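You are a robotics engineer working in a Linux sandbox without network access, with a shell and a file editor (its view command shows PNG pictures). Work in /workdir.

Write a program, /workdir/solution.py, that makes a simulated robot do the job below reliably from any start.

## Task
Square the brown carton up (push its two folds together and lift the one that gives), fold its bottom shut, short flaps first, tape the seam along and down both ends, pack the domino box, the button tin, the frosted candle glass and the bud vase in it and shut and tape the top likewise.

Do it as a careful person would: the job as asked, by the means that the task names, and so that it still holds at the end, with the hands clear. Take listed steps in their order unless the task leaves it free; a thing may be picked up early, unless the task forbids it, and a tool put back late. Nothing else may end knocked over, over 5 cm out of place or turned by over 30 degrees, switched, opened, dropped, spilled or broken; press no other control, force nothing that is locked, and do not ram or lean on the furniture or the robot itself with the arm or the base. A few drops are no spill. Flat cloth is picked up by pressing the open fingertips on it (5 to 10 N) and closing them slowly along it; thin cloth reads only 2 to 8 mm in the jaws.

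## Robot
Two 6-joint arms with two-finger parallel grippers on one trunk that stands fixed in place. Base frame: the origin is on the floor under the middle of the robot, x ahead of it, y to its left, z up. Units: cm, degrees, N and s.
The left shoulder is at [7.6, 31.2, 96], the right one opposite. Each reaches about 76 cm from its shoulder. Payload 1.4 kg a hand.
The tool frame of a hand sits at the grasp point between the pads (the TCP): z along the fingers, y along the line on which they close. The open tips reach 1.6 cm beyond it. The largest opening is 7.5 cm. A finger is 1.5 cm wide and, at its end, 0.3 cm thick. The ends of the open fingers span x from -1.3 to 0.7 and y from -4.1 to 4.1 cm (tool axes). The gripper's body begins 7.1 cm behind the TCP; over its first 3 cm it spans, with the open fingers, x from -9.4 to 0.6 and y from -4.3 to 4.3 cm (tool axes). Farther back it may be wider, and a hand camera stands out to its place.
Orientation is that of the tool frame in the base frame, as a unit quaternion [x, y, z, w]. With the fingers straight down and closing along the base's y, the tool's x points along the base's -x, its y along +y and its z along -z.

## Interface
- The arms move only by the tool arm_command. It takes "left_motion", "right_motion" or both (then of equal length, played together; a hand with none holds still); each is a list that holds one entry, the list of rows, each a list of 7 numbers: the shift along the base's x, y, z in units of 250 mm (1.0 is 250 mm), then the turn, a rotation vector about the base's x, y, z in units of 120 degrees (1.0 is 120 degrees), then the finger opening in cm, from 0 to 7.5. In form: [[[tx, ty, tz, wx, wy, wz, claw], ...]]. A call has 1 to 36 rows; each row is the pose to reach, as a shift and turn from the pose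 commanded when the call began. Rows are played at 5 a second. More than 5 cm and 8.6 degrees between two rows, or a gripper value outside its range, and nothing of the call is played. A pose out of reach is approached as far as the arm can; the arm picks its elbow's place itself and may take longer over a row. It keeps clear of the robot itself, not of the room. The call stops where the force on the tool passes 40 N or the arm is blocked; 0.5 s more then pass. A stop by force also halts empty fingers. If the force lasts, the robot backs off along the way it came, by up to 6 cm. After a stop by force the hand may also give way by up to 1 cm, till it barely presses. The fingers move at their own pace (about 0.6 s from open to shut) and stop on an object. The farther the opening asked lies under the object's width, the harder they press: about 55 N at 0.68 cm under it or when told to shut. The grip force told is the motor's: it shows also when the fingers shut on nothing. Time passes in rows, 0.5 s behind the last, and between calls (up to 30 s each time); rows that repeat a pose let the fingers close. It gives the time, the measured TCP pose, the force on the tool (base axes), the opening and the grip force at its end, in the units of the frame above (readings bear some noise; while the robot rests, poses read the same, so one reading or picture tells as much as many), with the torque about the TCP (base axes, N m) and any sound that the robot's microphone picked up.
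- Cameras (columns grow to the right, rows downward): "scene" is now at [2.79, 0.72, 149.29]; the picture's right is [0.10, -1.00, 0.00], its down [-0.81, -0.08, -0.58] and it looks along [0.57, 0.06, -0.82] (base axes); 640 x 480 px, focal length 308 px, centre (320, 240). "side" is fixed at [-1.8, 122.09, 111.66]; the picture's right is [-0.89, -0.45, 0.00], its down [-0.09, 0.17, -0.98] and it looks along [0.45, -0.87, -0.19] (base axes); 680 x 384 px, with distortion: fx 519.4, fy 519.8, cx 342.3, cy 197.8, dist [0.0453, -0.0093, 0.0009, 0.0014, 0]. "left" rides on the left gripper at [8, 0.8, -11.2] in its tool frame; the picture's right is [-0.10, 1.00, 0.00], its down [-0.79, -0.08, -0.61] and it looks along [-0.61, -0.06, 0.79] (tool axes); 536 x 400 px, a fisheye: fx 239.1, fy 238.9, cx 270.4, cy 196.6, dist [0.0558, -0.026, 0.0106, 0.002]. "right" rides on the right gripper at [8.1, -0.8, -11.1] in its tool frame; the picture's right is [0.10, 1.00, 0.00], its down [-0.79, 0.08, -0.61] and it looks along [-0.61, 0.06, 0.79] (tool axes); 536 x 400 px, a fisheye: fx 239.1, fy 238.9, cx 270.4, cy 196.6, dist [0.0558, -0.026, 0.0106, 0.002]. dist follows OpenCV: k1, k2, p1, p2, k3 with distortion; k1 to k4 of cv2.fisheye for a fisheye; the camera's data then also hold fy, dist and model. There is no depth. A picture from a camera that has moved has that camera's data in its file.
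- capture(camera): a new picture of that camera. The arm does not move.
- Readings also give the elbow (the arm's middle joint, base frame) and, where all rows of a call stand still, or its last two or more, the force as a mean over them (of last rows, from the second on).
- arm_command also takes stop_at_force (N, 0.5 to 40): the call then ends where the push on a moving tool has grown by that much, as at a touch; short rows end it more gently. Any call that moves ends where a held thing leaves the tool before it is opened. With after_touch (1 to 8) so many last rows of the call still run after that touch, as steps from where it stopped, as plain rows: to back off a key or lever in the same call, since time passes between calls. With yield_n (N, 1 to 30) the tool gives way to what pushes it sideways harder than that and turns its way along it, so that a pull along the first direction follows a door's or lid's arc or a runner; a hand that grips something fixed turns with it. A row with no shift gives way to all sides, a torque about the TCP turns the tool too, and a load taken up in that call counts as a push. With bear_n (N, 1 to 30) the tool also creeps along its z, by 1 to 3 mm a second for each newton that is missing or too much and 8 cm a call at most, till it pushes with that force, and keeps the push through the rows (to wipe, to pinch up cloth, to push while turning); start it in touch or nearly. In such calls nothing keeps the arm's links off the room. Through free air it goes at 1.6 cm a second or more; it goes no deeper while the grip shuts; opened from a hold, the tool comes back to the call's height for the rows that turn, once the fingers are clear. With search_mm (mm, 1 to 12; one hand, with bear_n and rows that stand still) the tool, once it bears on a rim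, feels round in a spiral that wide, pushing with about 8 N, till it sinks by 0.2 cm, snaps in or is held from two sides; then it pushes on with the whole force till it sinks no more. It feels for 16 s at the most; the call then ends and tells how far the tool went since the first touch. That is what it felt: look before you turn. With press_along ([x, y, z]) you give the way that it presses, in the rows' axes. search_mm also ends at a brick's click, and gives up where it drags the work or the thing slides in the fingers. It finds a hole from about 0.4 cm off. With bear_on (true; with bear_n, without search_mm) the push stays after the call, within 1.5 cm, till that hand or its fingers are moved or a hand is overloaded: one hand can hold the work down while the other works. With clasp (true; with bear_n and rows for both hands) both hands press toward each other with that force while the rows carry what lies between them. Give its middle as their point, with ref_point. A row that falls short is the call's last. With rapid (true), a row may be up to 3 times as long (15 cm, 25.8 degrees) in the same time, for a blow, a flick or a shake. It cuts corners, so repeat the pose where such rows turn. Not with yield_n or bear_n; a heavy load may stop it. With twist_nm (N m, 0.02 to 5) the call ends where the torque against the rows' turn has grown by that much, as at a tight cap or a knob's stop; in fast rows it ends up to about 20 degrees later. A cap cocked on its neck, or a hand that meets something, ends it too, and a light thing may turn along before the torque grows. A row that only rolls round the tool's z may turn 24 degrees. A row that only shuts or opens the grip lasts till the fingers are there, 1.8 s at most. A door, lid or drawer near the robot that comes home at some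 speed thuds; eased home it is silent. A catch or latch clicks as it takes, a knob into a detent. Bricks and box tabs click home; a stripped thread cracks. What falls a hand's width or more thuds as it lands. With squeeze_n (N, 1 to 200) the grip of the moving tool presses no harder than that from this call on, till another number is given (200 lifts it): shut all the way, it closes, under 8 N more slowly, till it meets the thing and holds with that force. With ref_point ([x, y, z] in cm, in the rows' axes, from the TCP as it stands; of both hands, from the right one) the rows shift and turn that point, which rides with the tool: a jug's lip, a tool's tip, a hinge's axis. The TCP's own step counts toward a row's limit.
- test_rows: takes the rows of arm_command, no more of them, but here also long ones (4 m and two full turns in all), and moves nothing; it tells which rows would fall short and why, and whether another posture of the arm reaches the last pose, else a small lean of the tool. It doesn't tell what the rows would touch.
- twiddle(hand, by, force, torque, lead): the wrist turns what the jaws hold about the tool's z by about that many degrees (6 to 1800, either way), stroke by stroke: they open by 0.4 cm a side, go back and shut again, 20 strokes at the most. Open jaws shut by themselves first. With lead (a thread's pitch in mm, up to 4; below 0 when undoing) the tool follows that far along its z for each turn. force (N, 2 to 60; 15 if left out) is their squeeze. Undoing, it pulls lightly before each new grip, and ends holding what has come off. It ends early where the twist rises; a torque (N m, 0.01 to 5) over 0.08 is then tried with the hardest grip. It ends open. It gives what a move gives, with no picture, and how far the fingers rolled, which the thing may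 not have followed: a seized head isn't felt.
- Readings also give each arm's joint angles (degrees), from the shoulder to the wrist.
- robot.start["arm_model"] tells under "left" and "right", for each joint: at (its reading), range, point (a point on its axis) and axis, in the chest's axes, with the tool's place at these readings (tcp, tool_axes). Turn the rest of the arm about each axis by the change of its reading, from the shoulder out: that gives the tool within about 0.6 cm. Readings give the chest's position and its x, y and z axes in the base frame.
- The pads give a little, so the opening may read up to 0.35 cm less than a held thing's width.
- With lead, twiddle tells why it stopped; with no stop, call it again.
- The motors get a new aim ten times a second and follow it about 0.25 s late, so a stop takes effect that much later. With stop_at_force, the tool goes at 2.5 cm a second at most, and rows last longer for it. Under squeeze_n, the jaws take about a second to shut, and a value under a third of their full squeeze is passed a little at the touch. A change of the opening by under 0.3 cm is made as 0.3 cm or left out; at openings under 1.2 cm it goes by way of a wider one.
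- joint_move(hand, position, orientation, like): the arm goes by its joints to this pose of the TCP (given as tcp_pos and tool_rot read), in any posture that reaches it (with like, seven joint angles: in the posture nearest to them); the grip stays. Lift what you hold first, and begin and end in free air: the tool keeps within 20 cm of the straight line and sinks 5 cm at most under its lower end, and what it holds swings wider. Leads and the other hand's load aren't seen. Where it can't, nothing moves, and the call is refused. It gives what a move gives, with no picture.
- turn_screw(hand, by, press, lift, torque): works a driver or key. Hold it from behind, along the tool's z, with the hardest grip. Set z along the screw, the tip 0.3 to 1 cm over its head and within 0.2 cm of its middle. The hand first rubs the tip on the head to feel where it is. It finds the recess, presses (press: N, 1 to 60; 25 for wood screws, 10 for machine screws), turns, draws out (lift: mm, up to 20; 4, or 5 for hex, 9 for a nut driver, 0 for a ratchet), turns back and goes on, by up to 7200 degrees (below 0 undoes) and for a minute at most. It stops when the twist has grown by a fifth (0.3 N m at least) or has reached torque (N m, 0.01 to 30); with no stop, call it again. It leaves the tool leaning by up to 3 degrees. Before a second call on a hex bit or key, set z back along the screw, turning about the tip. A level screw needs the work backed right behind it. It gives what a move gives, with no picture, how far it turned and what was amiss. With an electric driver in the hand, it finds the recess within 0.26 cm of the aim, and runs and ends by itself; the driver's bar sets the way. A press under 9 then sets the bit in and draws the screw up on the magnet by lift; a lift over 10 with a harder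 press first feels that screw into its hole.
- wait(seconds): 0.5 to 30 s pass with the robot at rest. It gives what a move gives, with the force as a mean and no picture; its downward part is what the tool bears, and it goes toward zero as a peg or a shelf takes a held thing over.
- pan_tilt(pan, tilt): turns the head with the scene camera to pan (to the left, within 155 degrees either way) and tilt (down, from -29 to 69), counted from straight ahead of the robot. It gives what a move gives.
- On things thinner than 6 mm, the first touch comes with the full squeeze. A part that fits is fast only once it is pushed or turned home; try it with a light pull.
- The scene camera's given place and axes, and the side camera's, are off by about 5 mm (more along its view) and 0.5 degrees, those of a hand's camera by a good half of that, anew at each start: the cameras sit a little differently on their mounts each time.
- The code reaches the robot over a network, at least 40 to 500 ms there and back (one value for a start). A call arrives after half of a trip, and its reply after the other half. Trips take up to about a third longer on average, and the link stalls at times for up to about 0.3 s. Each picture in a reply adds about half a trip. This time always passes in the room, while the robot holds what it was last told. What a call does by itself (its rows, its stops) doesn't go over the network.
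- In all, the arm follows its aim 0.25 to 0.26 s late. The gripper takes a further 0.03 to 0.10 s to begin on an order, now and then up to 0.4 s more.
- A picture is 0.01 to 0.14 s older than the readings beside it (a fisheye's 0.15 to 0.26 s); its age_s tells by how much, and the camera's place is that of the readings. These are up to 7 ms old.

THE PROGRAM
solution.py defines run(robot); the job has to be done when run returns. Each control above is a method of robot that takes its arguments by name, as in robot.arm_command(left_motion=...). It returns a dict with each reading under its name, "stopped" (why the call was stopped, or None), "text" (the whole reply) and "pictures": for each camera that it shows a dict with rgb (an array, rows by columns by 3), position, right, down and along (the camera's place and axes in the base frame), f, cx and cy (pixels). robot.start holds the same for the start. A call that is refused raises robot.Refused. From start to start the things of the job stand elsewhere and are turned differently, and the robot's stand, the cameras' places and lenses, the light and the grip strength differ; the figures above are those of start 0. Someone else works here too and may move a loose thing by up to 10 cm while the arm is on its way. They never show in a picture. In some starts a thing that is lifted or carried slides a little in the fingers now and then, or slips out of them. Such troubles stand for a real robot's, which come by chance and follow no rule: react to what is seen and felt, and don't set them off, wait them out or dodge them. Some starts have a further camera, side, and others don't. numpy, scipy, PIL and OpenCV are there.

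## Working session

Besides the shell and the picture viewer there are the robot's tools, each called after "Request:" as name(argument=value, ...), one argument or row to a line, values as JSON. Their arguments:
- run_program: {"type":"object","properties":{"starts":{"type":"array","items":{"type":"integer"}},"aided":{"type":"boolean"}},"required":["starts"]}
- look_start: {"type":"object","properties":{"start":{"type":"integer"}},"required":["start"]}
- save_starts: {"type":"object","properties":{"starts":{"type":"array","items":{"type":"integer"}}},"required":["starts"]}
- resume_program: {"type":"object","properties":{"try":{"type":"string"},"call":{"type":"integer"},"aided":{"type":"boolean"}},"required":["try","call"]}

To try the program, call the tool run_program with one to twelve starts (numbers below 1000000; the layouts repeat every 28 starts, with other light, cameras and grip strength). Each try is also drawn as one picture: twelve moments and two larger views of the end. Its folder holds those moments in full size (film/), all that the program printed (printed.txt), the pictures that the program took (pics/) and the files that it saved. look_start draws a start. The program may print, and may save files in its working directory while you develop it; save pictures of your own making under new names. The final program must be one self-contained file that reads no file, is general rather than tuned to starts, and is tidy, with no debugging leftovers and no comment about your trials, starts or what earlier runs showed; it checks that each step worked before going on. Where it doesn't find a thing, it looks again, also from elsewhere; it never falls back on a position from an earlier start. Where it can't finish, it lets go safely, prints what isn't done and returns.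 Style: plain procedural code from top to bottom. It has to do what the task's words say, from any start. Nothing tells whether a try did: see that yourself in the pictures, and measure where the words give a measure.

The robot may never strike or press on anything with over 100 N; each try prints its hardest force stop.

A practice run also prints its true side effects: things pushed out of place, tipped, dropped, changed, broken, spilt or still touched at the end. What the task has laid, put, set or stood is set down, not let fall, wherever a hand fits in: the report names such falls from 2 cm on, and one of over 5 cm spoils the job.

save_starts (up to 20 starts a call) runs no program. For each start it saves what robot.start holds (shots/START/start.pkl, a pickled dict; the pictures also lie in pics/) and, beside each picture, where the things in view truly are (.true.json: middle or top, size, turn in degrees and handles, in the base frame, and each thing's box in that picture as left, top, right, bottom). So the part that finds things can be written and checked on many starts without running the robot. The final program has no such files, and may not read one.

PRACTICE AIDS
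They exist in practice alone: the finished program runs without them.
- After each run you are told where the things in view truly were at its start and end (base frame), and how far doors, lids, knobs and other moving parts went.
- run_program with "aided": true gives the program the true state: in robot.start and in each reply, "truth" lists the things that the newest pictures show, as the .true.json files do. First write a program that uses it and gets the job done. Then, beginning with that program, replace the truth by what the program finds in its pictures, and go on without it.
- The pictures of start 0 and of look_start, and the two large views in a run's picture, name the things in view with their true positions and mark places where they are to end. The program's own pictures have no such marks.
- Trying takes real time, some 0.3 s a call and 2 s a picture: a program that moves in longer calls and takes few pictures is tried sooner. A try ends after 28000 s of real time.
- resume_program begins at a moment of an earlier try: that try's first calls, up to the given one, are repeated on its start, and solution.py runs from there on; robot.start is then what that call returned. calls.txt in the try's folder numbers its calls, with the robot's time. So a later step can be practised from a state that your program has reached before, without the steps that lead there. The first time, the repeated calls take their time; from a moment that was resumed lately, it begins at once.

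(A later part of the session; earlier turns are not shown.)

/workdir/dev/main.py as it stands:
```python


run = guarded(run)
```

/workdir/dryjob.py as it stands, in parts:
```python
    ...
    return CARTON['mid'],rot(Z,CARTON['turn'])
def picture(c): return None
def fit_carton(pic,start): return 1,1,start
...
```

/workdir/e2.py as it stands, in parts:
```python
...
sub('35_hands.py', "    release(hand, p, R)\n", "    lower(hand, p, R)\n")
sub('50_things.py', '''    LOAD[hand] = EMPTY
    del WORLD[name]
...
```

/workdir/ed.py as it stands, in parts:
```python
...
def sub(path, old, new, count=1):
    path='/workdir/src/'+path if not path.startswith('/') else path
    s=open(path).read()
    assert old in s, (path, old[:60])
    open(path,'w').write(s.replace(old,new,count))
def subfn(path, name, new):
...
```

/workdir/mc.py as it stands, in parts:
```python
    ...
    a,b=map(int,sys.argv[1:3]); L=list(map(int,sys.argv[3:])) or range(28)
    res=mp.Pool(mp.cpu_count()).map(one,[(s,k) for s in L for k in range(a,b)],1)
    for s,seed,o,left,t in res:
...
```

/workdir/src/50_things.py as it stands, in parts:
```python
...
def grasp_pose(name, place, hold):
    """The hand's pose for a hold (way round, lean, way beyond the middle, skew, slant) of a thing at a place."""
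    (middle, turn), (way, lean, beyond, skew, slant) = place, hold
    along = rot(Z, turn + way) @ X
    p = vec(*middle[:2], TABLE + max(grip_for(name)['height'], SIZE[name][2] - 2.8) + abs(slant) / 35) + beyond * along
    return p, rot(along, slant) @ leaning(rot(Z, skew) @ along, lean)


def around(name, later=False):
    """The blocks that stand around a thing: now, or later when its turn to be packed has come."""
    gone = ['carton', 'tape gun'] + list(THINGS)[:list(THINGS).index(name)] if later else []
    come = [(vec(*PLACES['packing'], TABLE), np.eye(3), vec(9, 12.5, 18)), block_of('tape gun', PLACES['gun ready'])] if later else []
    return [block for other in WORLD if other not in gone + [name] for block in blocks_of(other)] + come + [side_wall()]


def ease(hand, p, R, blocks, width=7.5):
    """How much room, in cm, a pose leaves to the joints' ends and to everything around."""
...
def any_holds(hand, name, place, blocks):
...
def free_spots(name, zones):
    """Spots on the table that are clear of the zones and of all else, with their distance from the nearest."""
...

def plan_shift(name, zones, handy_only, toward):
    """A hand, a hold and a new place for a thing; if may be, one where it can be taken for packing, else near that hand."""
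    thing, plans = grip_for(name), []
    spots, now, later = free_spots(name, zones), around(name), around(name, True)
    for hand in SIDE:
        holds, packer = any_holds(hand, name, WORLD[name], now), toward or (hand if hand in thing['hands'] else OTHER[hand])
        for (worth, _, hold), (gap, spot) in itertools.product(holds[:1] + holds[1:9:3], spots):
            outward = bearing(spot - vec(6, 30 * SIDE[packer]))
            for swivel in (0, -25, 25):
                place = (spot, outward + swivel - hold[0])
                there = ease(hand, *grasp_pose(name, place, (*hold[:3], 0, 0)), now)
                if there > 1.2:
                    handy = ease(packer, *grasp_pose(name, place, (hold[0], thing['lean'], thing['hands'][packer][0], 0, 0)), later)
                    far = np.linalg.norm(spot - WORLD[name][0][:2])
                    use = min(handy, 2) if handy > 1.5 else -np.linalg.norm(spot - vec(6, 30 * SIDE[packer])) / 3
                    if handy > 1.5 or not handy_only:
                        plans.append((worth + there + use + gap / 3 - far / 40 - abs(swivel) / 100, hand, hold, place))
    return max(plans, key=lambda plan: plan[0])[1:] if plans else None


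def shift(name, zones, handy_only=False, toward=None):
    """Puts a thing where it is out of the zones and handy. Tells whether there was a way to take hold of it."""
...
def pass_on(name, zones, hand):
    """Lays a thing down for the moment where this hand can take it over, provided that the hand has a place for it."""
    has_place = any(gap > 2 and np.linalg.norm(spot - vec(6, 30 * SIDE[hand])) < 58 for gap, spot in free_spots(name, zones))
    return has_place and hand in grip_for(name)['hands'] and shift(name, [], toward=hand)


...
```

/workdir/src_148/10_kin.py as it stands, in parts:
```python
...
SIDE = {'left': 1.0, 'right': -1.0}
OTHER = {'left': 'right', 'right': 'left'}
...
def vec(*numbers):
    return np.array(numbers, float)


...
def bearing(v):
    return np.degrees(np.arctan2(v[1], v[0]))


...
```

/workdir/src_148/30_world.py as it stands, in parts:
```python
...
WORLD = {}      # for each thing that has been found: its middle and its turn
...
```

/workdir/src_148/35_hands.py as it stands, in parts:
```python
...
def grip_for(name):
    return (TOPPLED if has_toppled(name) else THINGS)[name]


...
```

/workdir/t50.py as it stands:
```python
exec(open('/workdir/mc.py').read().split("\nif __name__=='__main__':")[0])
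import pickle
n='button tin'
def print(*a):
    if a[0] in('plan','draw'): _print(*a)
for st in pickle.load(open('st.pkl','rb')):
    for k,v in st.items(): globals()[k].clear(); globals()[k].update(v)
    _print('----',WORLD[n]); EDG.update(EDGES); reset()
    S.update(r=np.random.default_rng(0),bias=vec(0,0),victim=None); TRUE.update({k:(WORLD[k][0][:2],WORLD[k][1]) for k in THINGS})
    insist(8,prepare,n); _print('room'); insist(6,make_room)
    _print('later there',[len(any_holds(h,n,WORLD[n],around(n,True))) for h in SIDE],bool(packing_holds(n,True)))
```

```bash
cd /workdir; export OMP_NUM_THREADS=1; cat > e_tmp.py <<'EOF'
from ed import *
f='50_things.py'
subfn(f,'plan_shift','''def plan_shift(name, zones, handy_only, toward):
    """A hand, a hold and a new place for a thing; if may be, one that is handy for packing, or for the hand that it goes toward."""
    thing, plans = grip_for(name), []
    spots, now, later = free_spots(name, zones), around(name), around(name, not toward)
    for hand in SIDE:
        holds, taker = any_holds(hand, name, WORLD[name], now), toward or (hand if hand in thing['hands'] else OTHER[hand])
        next_hold = (42, 0) if toward else (thing['lean'], thing['hands'][taker][0])
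        for (worth, _, hold), (gap, spot) in itertools.product(holds[:1] + holds[1:9:3], spots):
            outward = spot - vec(6, 30 * SIDE[taker])
            for swivel in (0, -25, 25):
                place = (spot, bearing(outward) + swivel - hold[0])
                there = ease(hand, *grasp_pose(name, place, (*hold[:3], 0, 0)), now)
                if there > 1.2:
                    handy = ease(taker, *grasp_pose(name, place, (hold[0], *next_hold, 0, 0)), later)
                    far = np.linalg.norm(spot - WORLD[name][0][:2])
                    use = min(handy, 2) if handy > 1.5 else -np.linalg.norm(outward) / 3
                    if handy > 1.5 or not handy_only:
                        plans.append((worth + there + use + gap / 3 - far / 40 - abs(swivel) / 100, hand, hold, place))
    return max(plans, key=lambda plan: plan[0])[1:] if plans else None
''')
sub(f,"shift(name, [], toward=hand)","shift(name, [], handy_only=True, toward=hand)")
EOF
python e_tmp.py; ./py t50.py; grep -n "def swing" -A22 src/20_motion.py
```

```text
---- (array([70.3,  0.9]), 32.36713493972908)
plan button tin None
plan button tin ('right', (0, 52, -2.25, 12, -14), (array([63.,  8.]), np.float64(3.8951614150703655)))
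plan button tin ('left', (0, 42, 2.25, 0, 0), (array([59., 40.]), np.float64(10.684912400002716)))
room
later there [129, 0] True
---- (array([67.9, -0.4]), 32.22989276837388)
plan button tin None
plan button tin ('right', (0, 42, -2.25, 0, -14), (array([59.,  8.]), np.float64(2.456938999942121)))
plan button tin ('left', (0, 52, 0, 12, 0), (array([59., 40.]), np.float64(10.684912400002716)))
room
later there [127, 0] True
---- (array([66.3, -2.6]), 65.22987024076087)
plan button tin None
plan button tin ('right', (0, 42, -2.25, -22, 0), (array([39., 12.]), np.float64(-3.610459665965216)))
plan button tin ('left', (0, 30, -2.25, 0, 0), (array([59., 24.]), np.float64(-31.458816378718655)))
room
later there [121, 0] True
---- (array([67.1, -4.2]), -137.7618896335456)
plan button tin None
plan button tin ('right', (180, 42, -2.25, 0, 0), (array([39., 12.]), np.float64(-183.6104596659652)))
plan button tin ('left', (180, 52, 0, 0, 0), (array([55., 42.]), np.float64(-191.23921488820875)))
room
later there [165, 0] True
131:def swing(hand, goal):
132-    """Poses that take the hand to the goal by turning all joints evenly, without sagging on the way."""
133-    start = AIM[hand]
134-    q0, q1 = (joints_for(hand, *end[:2])[0] for end in (start, goal))
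135-    count = int(np.abs(q1 - q0).max() / 12) + 1
136-    way = []
137-    for f in np.arange(1, count + 1) / count:
138-        p, R = chain(hand, q0 + f * (q1 - q0))[:2]
139-        way.append((vec(*p[:2], max(p[2], start[0][2] + f * (goal[0][2] - start[0][2]))), R, goal[2]))
140-    return way
141-
142-
143-def grip(hand, width, force=30):
144-    """Opens or shuts the fingers where they are, and tells how wide they stand."""
145-    try:
146-        move(**{hand: [(*AIM[hand][:2], width)] * 2}, squeeze_n=force)
147-    except Trouble:
148-        if abs(opening(hand) - width) > 0.5:
149-            raise
150-    return opening(hand)
151-
152-
153-def rest(*hands):
```

```bash
cd /workdir; export OMP_NUM_THREADS=1; (./py dryjob.py 7 8 & ./py dryjob.py 10; wait); time ./py mc.py 0 6 7 8 10; python build.py dev/main.py
```

```text
7 0 r:fros l:domi r:butt l:butt r:bud  || {}
7 1 r:fros l:domi r:butt l:butt moved:bud  || {}
7 2 r:fros l:domi draw:butt r:butt l:butt r:bud  || {}
7 3 l:domi r:fros r:butt l:butt moved:bud  r:bud  || {}
7 4 r:fros l:domi r:butt l:butt || r:bud  {}
7 5 l:domi r:fros r:butt l:butt moved:bud  || {}
8 0 r:fros r:bud  draw:butt r:butt l:butt || {}
8 1 r:fros moved:bud  r:bud  draw:butt draw:butt l:butt || {}
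8 2 r:fros r:bud  draw:butt l:butt || {}
8 3 r:fros moved:bud  r:bud  draw:butt || r:butt {}
8 4 r:fros r:bud  draw:butt l:butt || {}
8 5 r:fros r:bud  draw:butt l:butt || moved:domi {}
10 0 r:fros l:domi r:bud  draw:butt r:butt l:butt || {}
10 1 r:fros moved:domi l:domi r:bud  draw:butt r:butt l:butt || {}
10 2 r:fros l:domi r:bud  draw:butt || r:butt {}
10 3 r:fros moved:domi l:domi r:bud  draw:butt r:butt l:butt || {}
10 4 r:fros l:domi r:bud  draw:butt r:butt l:butt || {}
10 5 r:fros l:domi moved:bud  draw:butt l:butt || {}
plain 0 / 9 moves 5.11 time 22.5
disturbed 0 / 9 moves 5.67 time 22.1Traceback (most recent call last):
  File "/workdir/dryjob.py", line 84, in <module>
    try: run(None); r='ok'
         ~~~^^^^^^
  File "<string>", line 2023, in run
  File "<string>", line 1995, in insist
  File "<string>", line 1850, in prepare
  File "<string>", line 1601, in shift
  File "<string>", line 950, in lift
  File "<string>", line 489, in paint
TypeError: 'NoneType' object is not subscriptable
Traceback (most recent call last):
  File "/workdir/dryjob.py", line 84, in <module>
    try: run(None); r='ok'
         ~~~^^^^^^
  File "<string>", line 2023, in run
  File "<string>", line 1995, in insist
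  File "<string>", line 1850, in prepare
  File "<string>", line 1601, in shift
  File "<string>", line 950, in lift
  File "<string>", line 489, in paint
TypeError: 'NoneType' object is not subscriptable

real	3m29.816s
user	6m38.255s
sys	0m0.113s
```

```bash
cd /workdir; export OMP_NUM_THREADS=1; sed -i 's/^def picture(c): return None/def picture(c): return None\ndef lift(hand,name): rise(hand,0)/' dryjob.py; (./py dryjob.py 7 8 2>&1 | tail -3 & ./py dryjob.py 10 2>&1 | tail -3; wait)
```

```text
10 (15, -5) ok 23s se:fros drag se:domi se:bud  draw:butt se:butt se:butt | carton/taped@1391 0.1
7 (15, -10) ok 25s se:fros drag se:domi draw:butt se:butt se:bud  | carton/taped@1391 0.1
8 (15, -5) ok 23s se:fros drag se:bud  draw:butt se:butt | carton/taped@1391 0.1
```

Request:
run_program(
  starts=[315,343,344,346],
)

```text
start 315: the program ran to its end; ended at 1340 s after 729 calls; force stops 0; side effects: none; picture: runs/149_start315/film.png
truly, at the start (base frame, cm): brown carton middle [48.5, -1.9, 74.2], turned -95.0 degrees; domino box middle [53.7, 20.5, 75.7], turned -93.0 degrees; brown carton inside top [44.1, -1.5, 81.8], turned -95.0 degrees; button tin middle [70.5, 0.8, 75.7], turned 29.0 degrees; frosted candle glass middle [43.0, -36.8, 77.2], turned 110.0 degrees; bud vase middle [72.8, -19.4, 77.6], turned -68.0 degrees; brown carton back bottom flap middle [38.4, -16.1, 75.1], turned to 0.0 degrees (shut 90.0, open 0.0); brown carton right bottom flap middle [38.5, -19.6, 74.4], turned to -0.0 degrees (shut 90.0, open 0.0); short shaker middle [42.5, 30.0, 76.7], turned -101.0 degrees; brown carton back wall middle [47.3, -16.8, 75.1], turned to 178.0 degrees (shut 90.0, open 0.0); brown carton front bottom flap middle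 [39.6, -1.2, 74.2], turned to 0.0 degrees (shut 90.0, open 0.0); brown carton left bottom flap middle [40.3, 2.3, 74.8], turned to 0.0 degrees (shut 90.0, open 0.0); brown carton back top flap middle [56.1, -17.5, 75.1], turned to 0.0 degrees (shut 90.0, open 0.0); tall shaker middle [46.5, 16.0, 78.7], turned -81.0 degrees; brown carton left wall middle [48.8, 1.6, 74.8], turned to 2.0 degrees (shut 90.0, open 0.0); brown carton front top flap middle [57.4, -2.6, 74.2], turned to 0.0 degrees (shut 90.0, open 0.0)
truly, at the end (base frame, cm): brown carton middle [46.1, -10.2, 79.2], turned 167.0 degrees; domino box middle [50.4, 1.1, 76.3], turned -9.0 degrees; brown carton inside top [47.9, -2.7, 74.8], turned 167.0 degrees; button tin middle [48.4, -6.2, 76.3], turned -10.0 degrees; frosted candle glass middle [39.8, -3.8, 77.9], turned -144.0 degrees; bud vase middle [40.3, 3.8, 78.3], turned 43.0 degrees; short shaker middle [42.5, 30.0, 76.7], turned -101.0 degrees; red tape gun middle [54.8, -51.6, 76.9], turned 7.0 degrees; tall shaker middle [46.4, 16.1, 78.7], turned -82.0 degrees; brown carton front top flap middle [47.0, -6.5, 84.3], turned to 90.3 degrees (shut 90.0, open 0.0)
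truly, parts that move: brown carton back bottom flap turns from 90 (shut) to 0 (open) degrees: 0 at the start, -8.5 to 90.4 on the way, 90 at the end; brown carton right bottom flap turns from 90 (shut) to 0 (open) degrees: -0 at the start, -0 to 160.7 on the way, 89.7 at the end; brown carton back wall turns from 90 (shut) to 0 (open) degrees: 178 at the start, 52.2 to 178 on the way, 91.5 at the end; brown carton front bottom flap turns from 90 (shut) to 0 (open) degrees: 0 at the start, -5.8 to 90.3 on the way, 90 at the end; brown carton left bottom flap turns from 90 (shut) to 0 (open) degrees: 0 at the start, 0 to 170.3 on the way, 89.7 at the end; brown carton back top flap turns from 90 (shut) to 0 (open) degrees: 0 at the start, -1 to 90.3 on the way, 90.3 at the end; brown carton left wall turns from 90 (shut) to 0 (open) degrees: 2 at the start, 2 to 127.8 on the way, 88.5 at the end; brown carton front top flap turns from 90 (shut) to 0 (open) degrees: 0 at the start, -16.8 to 90.3 on the way, 90.3 at the end

start 343: the program ran to its end; ended at 1339 s after 734 calls; force stops 0; side effects: none; picture: runs/149_start343/film.png
truly, at the start (base frame, cm): brown carton middle [48.5, -1.9, 74.2], turned -95.0 degrees; domino box middle [53.7, 20.5, 75.7], turned -93.0 degrees; brown carton inside top [44.1, -1.5, 81.8], turned -95.0 degrees; button tin middle [70.5, 0.8, 75.7], turned 29.0 degrees; frosted candle glass middle [43.0, -36.8, 77.2], turned 110.0 degrees; bud vase middle [72.8, -19.4, 77.6], turned -68.0 degrees; brown carton back bottom flap middle [38.4, -16.1, 75.1], turned to 0.0 degrees (shut 90.0, open 0.0); brown carton right bottom flap middle [38.5, -19.6, 74.4], turned to -0.0 degrees (shut 90.0, open 0.0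); tall shaker middle [46.5, 16.0, 78.7], turned -81.0 degrees; brown carton left bottom flap middle [40.3, 2.3, 74.8], turned to 0.0 degrees (shut 90.0, open 0.0); brown carton back wall middle [47.3, -16.8, 75.1], turned to 178.0 degrees (shut 90.0, open 0.0); brown carton front bottom flap middle [39.6, -1.2, 74.2], turned to 0.0 degrees (shut 90.0, open 0.0); brown carton left wall middle [48.8, 1.6, 74.8], turned to 2.0 degrees (shut 90.0, open 0.0); short shaker middle [42.5, 30.0, 76.7], turned -101.0 degrees; brown carton back top flap middle [56.1, -17.5, 75.1], turned to 0.0 degrees (shut 90.0, open 0.0); brown carton left top flap middle [57.2, 0.9, 74.8], turned to 0.0 degrees (shut 90.0, open 0.0)
truly, at the end (base frame, cm): brown carton middle [46.4, -10.5, 79.2], turned 167.0 degrees; domino box middle [51.0, 0.7, 76.3], turned -16.0 degrees; brown carton inside top [48.1, -3.0, 74.8], turned 167.0 degrees; button tin middle [49.1, -6.4, 76.3], turned -12.0 degrees; frosted candle glass middle [39.6, -4.4, 77.9], turned -152.0 degrees; bud vase middle [40.4, 3.4, 78.3], turned 19.0 degrees; short shaker middle [42.5, 30.0, 76.7], turned -101.0 degrees; red tape gun middle [54.1, -50.8, 76.9], turned 6.0 degrees; tall shaker middle [46.4, 16.1, 78.7], turned -82.0 degrees; brown carton front top flap middle [47.2, -6.8, 84.3], turned to 90.3 degrees (shut 90.0, open 0.0)
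truly, parts that move: brown carton back bottom flap turns from 90 (shut) to 0 (open) degrees: 0 at the start, -7.1 to 90.4 on the way, 90 at the end; brown carton right bottom flap turns from 90 (shut) to 0 (open) degrees: -0 at the start, -0 to 161.5 on the way, 89.7 at the end; brown carton left bottom flap turns from 90 (shut) to 0 (open) degrees: 0 at the start, 0 to 170.7 on the way, 89.7 at the end; brown carton back wall turns from 90 (shut) to 0 (open) degrees: 178 at the start, 54.8 to 178 on the way, 91.4 at the end; brown carton front bottom flap turns from 90 (shut) to 0 (open) degrees: 0 at the start, -6.3 to 90.4 on the way, 90 at the end; brown carton left wall turns from 90 (shut) to 0 (open) degrees: 2 at the start, 2 to 125.2 on the way, 88.6 at the end; brown carton back top flap turns from 90 (shut) to 0 (open) degrees: 0 at the start, -1 to 90.3 on the way, 90.3 at the end; brown carton left top flap turns from 90 (shut) to 0 (open) degrees: 0 at the start, -5.7 to 138.6 on the way, 90 at the end
turn_over t=805: stopped in row 5 (left hand): the held thing left the tool; the comman

start 344: the program ran to its end; ended at 1244 s after 696 calls; force stops 0; side effects: none; picture: runs/149_start344/film.png
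truly, at the start (base frame, cm): brown carton middle [45.1, -1.6, 74.2], turned -64.0 degrees; domino box middle [53.4, 36.6, 75.7], turned 164.0 degrees; brown carton inside top [41.1, -3.6, 81.8], turned -64.0 degrees; button tin middle [70.7, 3.8, 75.7], turned 74.0 degrees; frosted candle glass middle [65.8, -30.7, 77.2], turned 18.0 degrees; bud vase middle [69.1, -7.2, 77.6], turned 29.0 degrees; tall shaker middle [46.5, 21.0, 78.7], turned -81.0 degrees; brown carton left bottom flap middle [35.9, -2.2, 74.8], turned to 0.0 degrees (shut 90.0, open 0.0); brown carton left wall middle [43.6, 1.6, 74.8], turned to 2.0 degrees (shut 90.0, open 0.0); brown carton front bottom flap middle [37.1, -5.5, 74.2], turned to 0.0 degrees (shut 90.0, open 0.0); brown carton left top flap middle [51.2, 5.3, 74.8], turned to 0.0 degrees (shut 90.0, open 0.0); brown carton back bottom flap middle [43.7, -19.0, 75.1], turned to 0.0 degrees (shut 90.0, open 0.0); brown carton front top flap middle [53.1, 2.3, 74.2], turned to 0.0 degrees (shut 90.0, open 0.0); short shaker middle [42.5, 35.0, 76.7], turned -101.0 degrees; brown carton back wall middle [51.7, -15.1, 75.1], turned to 178.0 degrees (shut 90.0, open 0.0); brown carton back top flap middle [59.7, -11.2, 75.1], turned to 0.0 degrees (shut 90.0, open 0.0)
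truly, at the end (base frame, cm): brown carton middle [43.8, -5.6, 79.2], turned 169.0 degrees; domino box middle [48.0, 5.3, 76.3], turned 167.0 degrees; brown carton inside top [45.3, 2.0, 74.8], turned 169.0 degrees; button tin middle [46.6, -1.6, 76.3], turned -9.0 degrees; frosted candle glass middle [37.4, 0.4, 77.9], turned -178.0 degrees; bud vase middle [37.6, 8.1, 78.3], turned 131.0 degrees; short shaker middle [42.5, 35.0, 76.7], turned -101.0 degrees; tall shaker middle [46.5, 21.0, 78.7], turned -81.0 degrees; red tape gun middle [55.0, -45.9, 76.9], turned 7.0 degrees
truly, parts that move: brown carton left bottom flap turns from 90 (shut) to 0 (open) degrees: 0 at the start, 0 to 171.4 on the way, 89.7 at the end; brown carton left wall turns from 90 (shut) to 0 (open) degrees: 2 at the start, 2 to 126.3 on the way, 88.7 at the end; brown carton front bottom flap turns from 90 (shut) to 0 (open) degrees: 0 at the start, -6.3 to 90.5 on the way, 90 at the end; brown carton left top flap turns from 90 (shut) to 0 (open) degrees: 0 at the start, -5.5 to 137.6 on the way, 90 at the end; brown carton back bottom flap turns from 90 (shut) to 0 (open) degrees: 0 at the start, -8.7 to 90.4 on the way, 90 at the end; brown carton front top flap turns from 90 (shut) to 0 (open) degrees: 0 at the start, -17.2 to 90.3 on the way, 90.3 at the end; brown carton back wall turns from 90 (shut) to 0 (open) degrees: 178 at the start, 53.7 to 178 on the way, 91.3 at the end; brown carton back top flap turns from 90 (shut) to 0 (open) degrees: 0 at the start, -0.9 to 90.3 on the way, 90.3 at the end
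prepare t=279: stopped in row 22 (left hand): the held thing left the tool; the comma

start 346: the program ran to its end; ended at 1340 s after 743 calls; force stops 0; side effects: none; picture: runs/149_start346/film.png
truly, at the start (base frame, cm): brown carton middle [50.0, -5.0, 74.2], turned -105.0 degrees; domino box middle [69.4, 21.9, 75.7], turned 158.0 degrees; brown carton inside top [45.7, -3.9, 81.8], turned -105.0 degrees; button tin middle [70.5, 1.9, 75.7], turned -127.0 degrees; frosted candle glass middle [61.6, -31.9, 77.2], turned -142.0 degrees; bud vase middle [71.4, -8.1, 77.6], turned 104.0 degrees; brown carton back bottom flap middle [37.6, -17.3, 75.1], turned to 0.0 degrees (shut 90.0, open 0.0); tall shaker middle [46.5, 21.0, 78.7], turned -81.0 degrees; brown carton left bottom flap middle [42.7, 0.5, 74.8], turned to 0.0 degrees (shut 90.0, open 0.0); brown carton back wall middle [46.2, -19.5, 75.1], turned to 178.0 degrees (shut 90.0, open 0.0); brown carton front bottom flap middle [41.5, -2.8, 74.2], turned to 0.0 degrees (shut 90.0, open 0.0); brown carton left wall middle [50.9, -1.6, 74.8], turned to 2.0 degrees (shut 90.0, open 0.0); short shaker middle [42.5, 35.0, 76.7], turned -101.0 degrees; brown carton back top flap middle [54.8, -21.8, 75.1], turned to 0.0 degrees (shut 90.0, open 0.0); brown carton front top flap middle [58.6, -7.3, 74.2], turned to 0.0 degrees (shut 90.0, open 0.0); brown carton left top flap middle [59.2, -3.8, 74.8], turned to 0.0 degrees (shut 90.0, open 0.0)
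truly, at the end (base frame, cm): brown carton middle [44.1, -5.7, 79.2], turned 169.0 degrees; domino box middle [47.7, 5.7, 76.3], turned 171.0 degrees; brown carton inside top [45.5, 1.8, 74.8], turned 169.0 degrees; button tin middle [46.5, -1.5, 76.3], turned 173.0 degrees; frosted candle glass middle [37.5, 0.3, 77.9], turned 11.0 degrees; bud vase middle [38.2, 8.4, 78.3], turned -140.0 degrees; short shaker middle [42.5, 35.0, 76.7], turned -101.0 degrees; tall shaker middle [46.5, 21.0, 78.7], turned -81.0 degrees; red tape gun middle [56.3, -46.6, 76.9], turned 8.0 degrees
truly, parts that move: brown carton back bottom flap turns from 90 (shut) to 0 (open) degrees: 0 at the start, -7.9 to 90.3 on the way, 90 at the end; brown carton left bottom flap turns from 90 (shut) to 0 (open) degrees: 0 at the start, 0 to 170.4 on the way, 89.7 at the end; brown carton back wall turns from 90 (shut) to 0 (open) degrees: 178 at the start, 52.1 to 178 on the way, 92.6 at the end; brown carton front bottom flap turns from 90 (shut) to 0 (open) degrees: 0 at the start, -5.3 to 90.4 on the way, 90 at the end; brown carton left wall turns from 90 (shut) to 0 (open) degrees: 2 at the start, 2 to 127.9 on the way, 87.4 at the end; brown carton back top flap turns from 90 (shut) to 0 (open) degrees: 0 at the start, -0.2 to 90.3 on the way, 90.3 at the end; brown carton front top flap turns from 90 (shut) to 0 (open) degrees: 0 at the start, -13.7 to 90.3 on the way, 90.3 at the end; brown carton left top flap turns from 90 (shut) to 0 (open) degrees: 0 at the start, -5.6 to 138.4 on the way, 90 at the end
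```

```bash
cd /workdir; for s in 315 343 344 346; do echo == $s; grep -aE "^(plan|draw|Trouble|The carton|Not done|width button)" runs/149_start$s/log.txt | cut -c1-170; done; cp -r src src_149; python build.py final; python unused.py solution.py; cp solution.py final_149.py; diff final_148.py solution.py; awk '{ if (length($0)>140) print FILENAME": "FNR" "length($0)}' solution.py; wc solution.py
```

```text
== 315
plan frosted candle glass ('right', (75, 35, 0, 0, 0), (array([ 67., -40.]), np.float64(-84.30994017498604)))
plan domino box ('left', (180, 52, -3.5, 0, 0), (array([57., 30.]), np.float64(-205.0)))
plan button tin None
plan button tin ('right', (0, 52, -2.25, 0, -14), (array([63.,  8.]), np.float64(3.8951614150703655)))
width button tin 52.0
plan button tin ('left', (0, 42, 0, 0, 0), (array([59., 40.]), np.float64(10.684912400002716)))
width button tin 51.7
plan bud vase ('right', (15, 52, 0, 0, 0), (array([ 67., -22.]), np.float64(-7.528440823407624)))
width button tin 51.0
The carton is packed and taped shut.
== 343
plan frosted candle glass ('right', (75, 35, 0, 0, 0), (array([ 67., -38.]), np.float64(-82.47155917659238)))
plan domino box ('left', (180, 52, -3.5, 0, 0), (array([57., 30.]), np.float64(-205.0)))
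plan button tin None
plan button tin ('right', (0, 52, -2.25, 0, -14), (array([63.,  8.]), np.float64(3.8951614150703655)))
width button tin 54.2
plan button tin ('left', (0, 42, 0, 0, 0), (array([59., 40.]), np.float64(10.684912400002716)))
width button tin 51.7
plan bud vase ('right', (30, 52, 0, 0, 0), (array([ 67., -22.]), np.float64(-22.528440823407625)))
Trouble: stopped in row 5 (left hand): the held thing left the tool; the commanded pose is now the measured one
width button tin 51.0
The carton is packed and taped shut.
== 344
plan frosted candle glass ('right', (0, 45, 0, 0, 0), (array([ 67., -36.]), np.float64(-30.61758059012683)))
plan button tin None
plan bud vase ('right', (30, 52, 0, 0, 0), (array([ 67., -18.]), np.float64(-18.870810710388813)))
plan button tin None
draw button tin ('left', array([[-0.4, -0.5,  0.8],
plan button tin ('left', (0, 42, 2.25, -22, -14), (array([59., 24.]), np.float64(-31.458816378718655)))
width button tin 52.1
Trouble: stopped in row 22 (left hand): the held thing left the tool; the commanded pose is now the measured one
width button tin 51.7
The carton is packed and taped shut.
== 346
plan frosted candle glass ('right', (30, 45, 0, 0, 0), (array([ 67., -36.]), np.float64(-60.617580590126835)))
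plan domino box ('left', (0, 42, 0, 0, 0), (array([61., 28.]), np.float64(-2.0825652797308845)))
plan button tin None
plan bud vase ('right', (15, 58, 0, 0, 0), (array([ 67., -20.]), np.float64(-5.690059825013963)))
plan button tin None
draw button tin ('left', array([[-0.4, -0.5,  0.8],
plan button tin None
plan button tin ('right', (0, 52, 0, 0, -14), (array([39., 14.]), np.float64(-0.8663567940945178)))
width button tin 53.6
plan button tin ('left', (0, 52, 0, 0, 0), (array([55., 42.]), np.float64(-11.23921488820876)))
width button tin 51.6
width button tin 51.6
The carton is packed and taped shut.
unused def run
long lines [(463, 140), (531, 138), (618, 138), (1534, 137), (1761, 138), (1921, 143)]
1559,1560c1559,1560
< def plan_shift(name, zones, handy_only):
<     """A hand, a hold and a new place for a thing; if may be, one where it can be taken for packing."""
---
> def plan_shift(name, zones, handy_only, toward):
>     """A hand, a hold and a new place for a thing; if may be, one that is handy for packing, or for the hand that it goes toward."""
1562c1562
<     spots, now, later = free_spots(name, zones), around(name), around(name, True)
---
>     spots, now, later = free_spots(name, zones), around(name), around(name, not toward)
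1564c1564,1565
<         holds, packer = any_holds(hand, name, WORLD[name], now), hand if hand in thing['hands'] else OTHER[hand]
---
>         holds, taker = any_holds(hand, name, WORLD[name], now), toward or (hand if hand in thing['hands'] else OTHER[hand])
>         next_hold = (42, 0) if toward else (thing['lean'], thing['hands'][taker][0])
1566c1567
<             outward = bearing(spot - vec(6, 30 * SIDE[packer]))
---
>             outward = spot - vec(6, 30 * SIDE[taker])
1568c1569
<                 place = (spot, outward + swivel - hold[0])
---
>                 place = (spot, bearing(outward) + swivel - hold[0])
1571c1572
<                     handy = ease(packer, *grasp_pose(name, place, (hold[0], thing['lean'], thing['hands'][packer][0], 0, 0)), later)
---
>                     handy = ease(taker, *grasp_pose(name, place, (hold[0], *next_hold, 0, 0)), later)
1573c1574
<                     use = min(handy, 2) if handy > 1.5 else -np.linalg.norm(spot - vec(6, 30 * SIDE[packer])) / 3
---
>                     use = min(handy, 2) if handy > 1.5 else -np.linalg.norm(outward) / 3
1579c1580
< def shift(name, zones, handy_only=False):
---
> def shift(name, zones, handy_only=False, toward=None):
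1581c1582
<     plan = plan_shift(name, zones, handy_only)
---
>     plan = plan_shift(name, zones, handy_only, toward)
1634a1636,1641
> def pass_on(name, zones, hand):
>     """Lays a thing down for the moment where this hand can take it over, provided that the hand has a place for it."""
>     has_place = any(gap > 2 and np.linalg.norm(spot - vec(6, 30 * SIDE[hand])) < 58 for gap, spot in free_spots(name, zones))
>     return has_place and hand in grip_for(name)['hands'] and shift(name, [], handy_only=True, toward=hand)
> 
> 
1636,1639c1643,1646
<     """For a thing that no hand can grip: moves off its nearest neighbour, or else slides it to a better place."""
<     middle = WORLD[name][0][:2]
<     if any(any_holds(hand, name, WORLD[name], around(name)) for hand in SIDE):
<         return False
---
>     """For a thing that cannot be shifted: passes it on. If no hand can grip it, moves off a neighbour, or else slides it."""
>     middle, idle = WORLD[name][0][:2], [hand for hand in SIDE if not any_holds(hand, name, WORLD[name], around(name))]
>     if len(idle) < 2:
>         return any(pass_on(name, zones, hand) for hand in idle)
1815c1822
<     """While the carton is still flat: puts a thing where it can be taken for packing, as far as that can be done."""
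---
>     """While the carton is still flat: puts a thing where it can be taken for packing, or at least gripped once the carton stands."""
1818c1825,1828
<     return packing_holds(name, later=True) or not (shift(name, work_zones(), handy_only=True) or free_up(name, work_zones()))
---
>     if packing_holds(name, later=True):
>         return True
>     can_wait = sum(len(any_holds(hand, name, WORLD[name], around(name, later=True))) for hand in SIDE) > 8
>     return not shift(name, work_zones(), handy_only=True) and (can_wait or not free_up(name, work_zones()))
solution.py: 1921 143
 2005 13759 95829 solution.py
```

View /workdir/runs/149_start315/film.png

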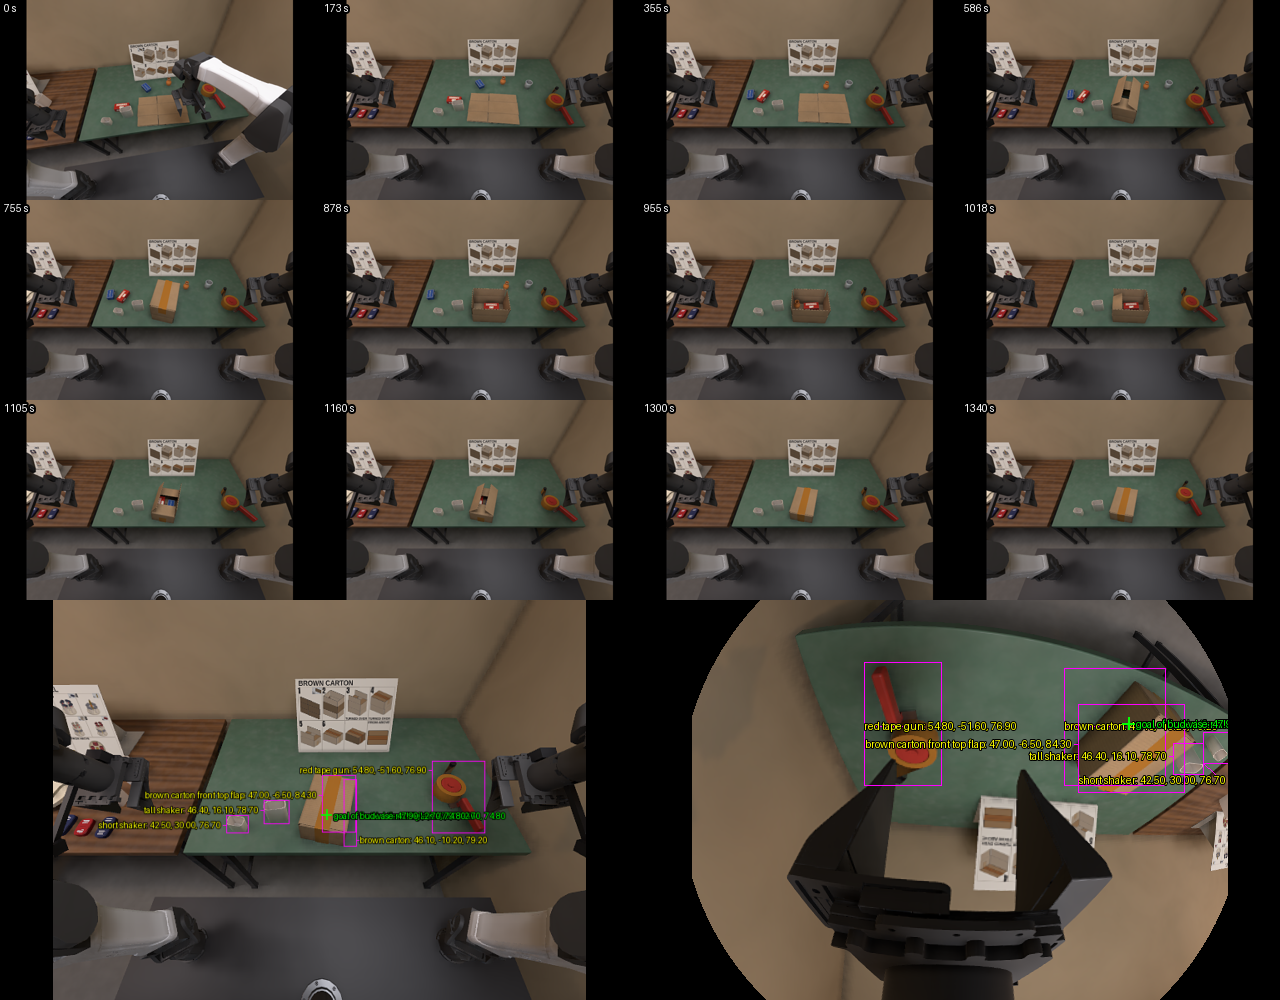

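```bash
cd /workdir; export OMP_NUM_THREADS=1 OPENBLAS_NUM_THREADS=1; sed -i 's/for k in range(a,b)\],1)/for k in range(a,b,1+a%2)],1)/' mc.py; nohup nice -n 19 ./py mc.py 5 25 > mc1.txt 2>&1 &
sleep 1; sed -n 1921p /workdir/solution.py
```

```text
    if len(strokes) < 5 and in_place(mid, A, PLACES['top' if CARTON['shut'] else 'bottom'], TAPING, (3.5, 5), steer) and move_gun('gun ready'):
```

Request:
run_program(
  starts=[324,325,326,327,328,329,330,331,332,333,334,335],
)

```text
start 324: the program ran to its end; ended at 1509 s after 682 calls; force stops 0; side effects: none; picture: runs/150_start324/film.png
truly, at the start (base frame, cm): domino box middle [47.6, 49.4, 75.7], turned 21.0 degrees; brown carton inside top [35.0, 5.5, 81.8], turned -90.0 degrees; button tin middle [60.1, -0.5, 75.7], turned -79.0 degrees; frosted candle glass middle [48.5, -28.7, 77.2], turned 81.0 degrees; bud vase middle [58.4, -19.9, 77.6], turned 131.0 degrees; brown carton back bottom flap middle [30.6, -9.5, 75.1], turned to 0.0 degrees (shut 90.0, open 0.0); tall shaker middle [36.5, 26.0, 78.7], turned -81.0 degrees; brown carton left bottom flap middle [31.0, 9.0, 74.8], turned to 0.0 degrees (shut 90.0, open 0.0); brown carton back wall middle [39.5, -9.5, 75.1], turned to 178.0 degrees (shut 90.0, open 0.0); brown carton front bottom flap middle [30.6, 5.5, 74.2], turned to 0.0 degrees (shut 90.0, open 0.0); brown carton left wall middle [39.5, 9.0, 74.8], turned to 2.0 degrees (shut 90.0, open 0.0); brown carton back top flap middle [48.4, -9.5, 75.1], turned to 0.0 degrees (shut 90.0, open 0.0); brown carton left top flap middle [48.0, 9.0, 74.8], turned to 0.0 degrees (shut 90.0, open 0.0); brown carton front top flap middle [48.4, 5.5, 74.2], turned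 to 0.0 degrees (shut 90.0, open 0.0); short shaker middle [32.5, 40.0, 76.7], turned -101.0 degrees; red tape gun middle [44.9, -40.8, 76.9], turned 6.0 degrees
truly, at the end (base frame, cm): brown carton middle [41.0, -5.5, 79.2], turned 168.0 degrees; domino box middle [45.7, 5.2, 76.3], turned -14.0 degrees; brown carton inside top [42.6, 2.0, 74.8], turned 168.0 degrees; button tin middle [43.2, -1.1, 76.3], turned -8.0 degrees; frosted candle glass middle [34.2, 0.5, 77.9], turned -140.0 degrees; bud vase middle [35.0, 8.7, 78.3], turned -169.0 degrees; short shaker middle [32.5, 40.0, 76.7], turned -101.0 degrees; tall shaker middle [36.5, 26.0, 78.7], turned -81.0 degrees; red tape gun middle [45.0, -40.6, 76.9], turned 6.0 degrees; brown carton back top flap middle [43.1, 5.8, 84.3], turned to 90.3 degrees (shut 90.0, open 0.0); brown carton back wall middle [43.9, 9.6, 79.2], turned to 91.5 degrees (shut 90.0, open 0.0); brown carton right top flap middle [35.3, 3.6, 83.9], turned to 90.0 degrees (shut 90.0, open 0.0)
truly, parts that move: brown carton back bottom flap turns from 90 (shut) to 0 (open) degrees: 0 at the start, -4.9 to 90.4 on the way, 90 at the end; brown carton left bottom flap turns from 90 (shut) to 0 (open) degrees: 0 at the start, 0 to 169.7 on the way, 89.7 at the end; brown carton back wall turns from 90 (shut) to 0 (open) degrees: 178 at the start, 52 to 178 on the way, 91.5 at the end; brown carton front bottom flap turns from 90 (shut) to 0 (open) degrees: 0 at the start, -6.2 to 90.4 on the way, 90 at the end; brown carton left wall turns from 90 (shut) to 0 (open) degrees: 2 at the start, 2 to 128 on the way, 88.5 at the end; brown carton back top flap turns from 90 (shut) to 0 (open) degrees: 0 at the start, -1.1 to 90.3 on the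 way, 90.3 at the end; brown carton left top flap turns from 90 (shut) to 0 (open) degrees: 0 at the start, -5.7 to 138.6 on the way, 90 at the end; brown carton front top flap turns from 90 (shut) to 0 (open) degrees: 0 at the start, -6.6 to 90.3 on the way, 90.2 at the end
The carton is packed and taped shut.

start 325: the program ran to its end; ended at 1155 s after 658 calls; force stops 0; side effects: none; picture: runs/150_start325/film.png
truly, at the start (base frame, cm): brown carton middle [34.5, 5.5, 74.2], turned -90.0 degrees; domino box middle [41.5, 46.7, 75.7], turned 94.0 degrees; brown carton inside top [30.0, 5.5, 81.8], turned -90.0 degrees; button tin middle [52.8, 45.1, 75.7], turned -53.0 degrees; frosted candle glass middle [57.6, -26.7, 77.2], turned -100.0 degrees; bud vase middle [50.8, -2.7, 77.6], turned 90.0 degrees; tall shaker middle [31.5, 26.0, 78.7], turned -81.0 degrees; brown carton back bottom flap middle [25.6, -9.5, 75.1], turned to 0.0 degrees (shut 90.0, open 0.0); brown carton back wall middle [34.5, -9.5, 75.1], turned to 178.0 degrees (shut 90.0, open 0.0); brown carton front bottom flap middle [25.6, 5.5, 74.2], turned to 0.0 degrees (shut 90.0, open 0.0); brown carton left wall middle [34.5, 9.0, 74.8], turned to 2.0 degrees (shut 90.0, open 0.0); short shaker middle [27.5, 40.0, 76.7], turned -101.0 degrees; brown carton left bottom flap middle [26.0, 9.0, 74.8], turned to 0.0 degrees (shut 90.0, open 0.0); brown carton back top flap middle [43.4, -9.5, 75.1], turned to 0.0 degrees (shut 90.0, open 0.0); brown carton left top flap middle [43.0, 9.0, 74.8], turned to 0.0 degrees (shut 90.0, open 0.0); brown carton front top flap middle [43.4, 5.5, 74.2], turned to 0.0 degrees (shut 90.0, open 0.0)
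truly, at the end (base frame, cm): brown carton middle [41.7, -5.1, 79.2], turned 167.0 degrees; domino box middle [46.1, 5.5, 76.3], turned -15.0 degrees; brown carton inside top [43.4, 2.4, 74.8], turned 167.0 degrees; button tin middle [43.9, -1.3, 76.3], turned -11.0 degrees; frosted candle glass middle [35.0, 1.1, 77.9], turned 38.0 degrees; bud vase middle [36.0, 9.2, 78.3], turned -178.0 degrees; short shaker middle [27.5, 40.0, 76.7], turned -101.0 degrees; tall shaker middle [31.5, 26.0, 78.7], turned -81.0 degrees; red tape gun middle [40.3, -41.0, 76.9], turned 6.0 degrees; brown carton back top flap middle [43.9, 6.2, 84.3], turned to 90.3 degrees (shut 90.0, open 0.0); brown carton back wall middle [44.8, 10.0, 79.2], turned to 91.4 degrees (shut 90.0, open 0.0); brown carton right top flap middle [36.1, 4.2, 83.9], turned to 90.0 degrees (shut 90.0, open 0.0)
truly, parts that move: brown carton back bottom flap turns from 90 (shut) to 0 (open) degrees: 0 at the start, -6.7 to 90.4 on the way, 90 at the end; brown carton back wall turns from 90 (shut) to 0 (open) degrees: 178 at the start, 54.2 to 178 on the way, 91.4 at the end; brown carton front bottom flap turns from 90 (shut) to 0 (open) degrees: 0 at the start, -6.1 to 90.4 on the way, 90 at the end; brown carton left wall turns from 90 (shut) to 0 (open) degrees: 2 at the start, 2 to 125.8 on the way, 88.6 at the end; brown carton left bottom flap turns from 90 (shut) to 0 (open) degrees: 0 at the start, 0 to 169.6 on the way, 89.7 at the end; brown carton back top flap turns from 90 (shut) to 0 (open) degrees: 0 at the start, -1.3 to 90.3 on the way, 90.3 at the end; brown carton left top flap turns from 90 (shut) to 0 (open) degrees: 0 at the start, -5.5 to 137.7 on the way, 90 at the end; brown carton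 front top flap turns from 90 (shut) to 0 (open) degrees: 0 at the start, -20.6 to 90.3 on the way, 90.3 at the end
The carton is packed and taped shut.

start 326: the program ran to its end; ended at 1313 s after 698 calls; force stops 0; side effects: none; picture: runs/150_start326/film.png
truly, at the start (base frame, cm): brown carton middle [44.5, 5.5, 74.2], turned -90.0 degrees; domino box middle [64.1, 21.8, 75.7], turned 92.0 degrees; brown carton inside top [40.0, 5.5, 81.8], turned -90.0 degrees; button tin middle [56.9, 26.6, 75.7], turned 89.0 degrees; frosted candle glass middle [38.8, -24.4, 77.2], turned -18.0 degrees; bud vase middle [61.8, -2.9, 77.6], turned -26.0 degrees; short shaker middle [37.5, 40.0, 76.7], turned -101.0 degrees; brown carton back bottom flap middle [35.6, -9.5, 75.1], turned to 0.0 degrees (shut 90.0, open 0.0); brown carton right bottom flap middle [36.0, -13.0, 74.4], turned to -0.0 degrees (shut 90.0, open 0.0); brown carton front bottom flap middle [35.6, 5.5, 74.2], turned to 0.0 degrees (shut 90.0, open 0.0); brown carton back wall middle [44.5, -9.5, 75.1], turned to 178.0 degrees (shut 90.0, open 0.0); brown carton left bottom flap middle [36.0, 9.0, 74.8], turned to 0.0 degrees (shut 90.0, open 0.0); tall shaker middle [41.5, 26.0, 78.7], turned -81.0 degrees; brown carton left wall middle [44.5, 9.0, 74.8], turned to 2.0 degrees (shut 90.0, open 0.0); brown carton back top flap middle [53.4, -9.5, 75.1], turned to 0.0 degrees (shut 90.0, open 0.0); brown carton front top flap middle [53.4, 5.5, 74.2], turned to 0.0 degrees (shut 90.0, open 0.0)
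truly, at the end (base frame, cm): brown carton middle [41.1, -5.3, 79.2], turned 167.0 degrees; domino box middle [46.5, 5.0, 76.4], turned 169.0 degrees; brown carton inside top [42.9, 2.1, 74.8], turned 167.0 degrees; button tin middle [43.5, -1.5, 76.3], turned -10.0 degrees; frosted candle glass middle [35.1, 1.0, 77.9], turned 33.0 degrees; bud vase middle [35.5, 8.9, 78.3], turned 89.0 degrees; short shaker middle [37.5, 40.0, 76.7], turned -101.0 degrees; tall shaker middle [41.5, 26.0, 78.7], turned -81.0 degrees; red tape gun middle [51.2, -41.1, 76.9], turned 6.0 degrees; brown carton back top flap middle [43.4, 6.0, 84.3], turned to 90.3 degrees (shut 90.0, open 0.0); brown carton right top flap middle [35.6, 3.9, 83.9], turned to 90.0 degrees (shut 90.0, open 0.0); brown carton back wall middle [44.3, 9.7, 79.2], turned to 91.4 degrees (shut 90.0, open 0.0)
truly, parts that move: brown carton back bottom flap turns from 90 (shut) to 0 (open) degrees: 0 at the start, -5.6 to 90.3 on the way, 90 at the end; brown carton right bottom flap turns from 90 (shut) to 0 (open) degrees: -0 at the start, -0 to 159.8 on the way, 89.7 at the end; brown carton front bottom flap turns from 90 (shut) to 0 (open) degrees: 0 at the start, -6.3 to 90.5 on the way, 90 at the end; brown carton back wall turns from 90 (shut) to 0 (open) degrees: 178 at the start, 54.5 to 178 on the way, 91.4 at the end; brown carton left bottom flap turns from 90 (shut) to 0 (open) degrees: 0 at the start, 0 to 169.5 on the way, 89.7 at the end; brown carton left wall turns from 90 (shut) to 0 (open) degrees: 2 at the start, 2 to 125.5 on the way, 88.6 at the end; brown carton back top flap turns from 90 (shut) to 0 (open) degrees: 0 at the start, -1.4 to 90.3 on the way, 90.3 at the end; brown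 carton front top flap turns from 90 (shut) to 0 (open) degrees: 0 at the start, -19.9 to 90.3 on the way, 90.3 at the end
Trouble: stopped in row 1 (right hand): the held thing left the tool; the commanded pose is now the measured one
The carton is packed and taped shut.

start 327: the program ran to its end; ended at 1439 s after 676 calls; force stops 0; side effects: none; picture: runs/150_start327/film.png
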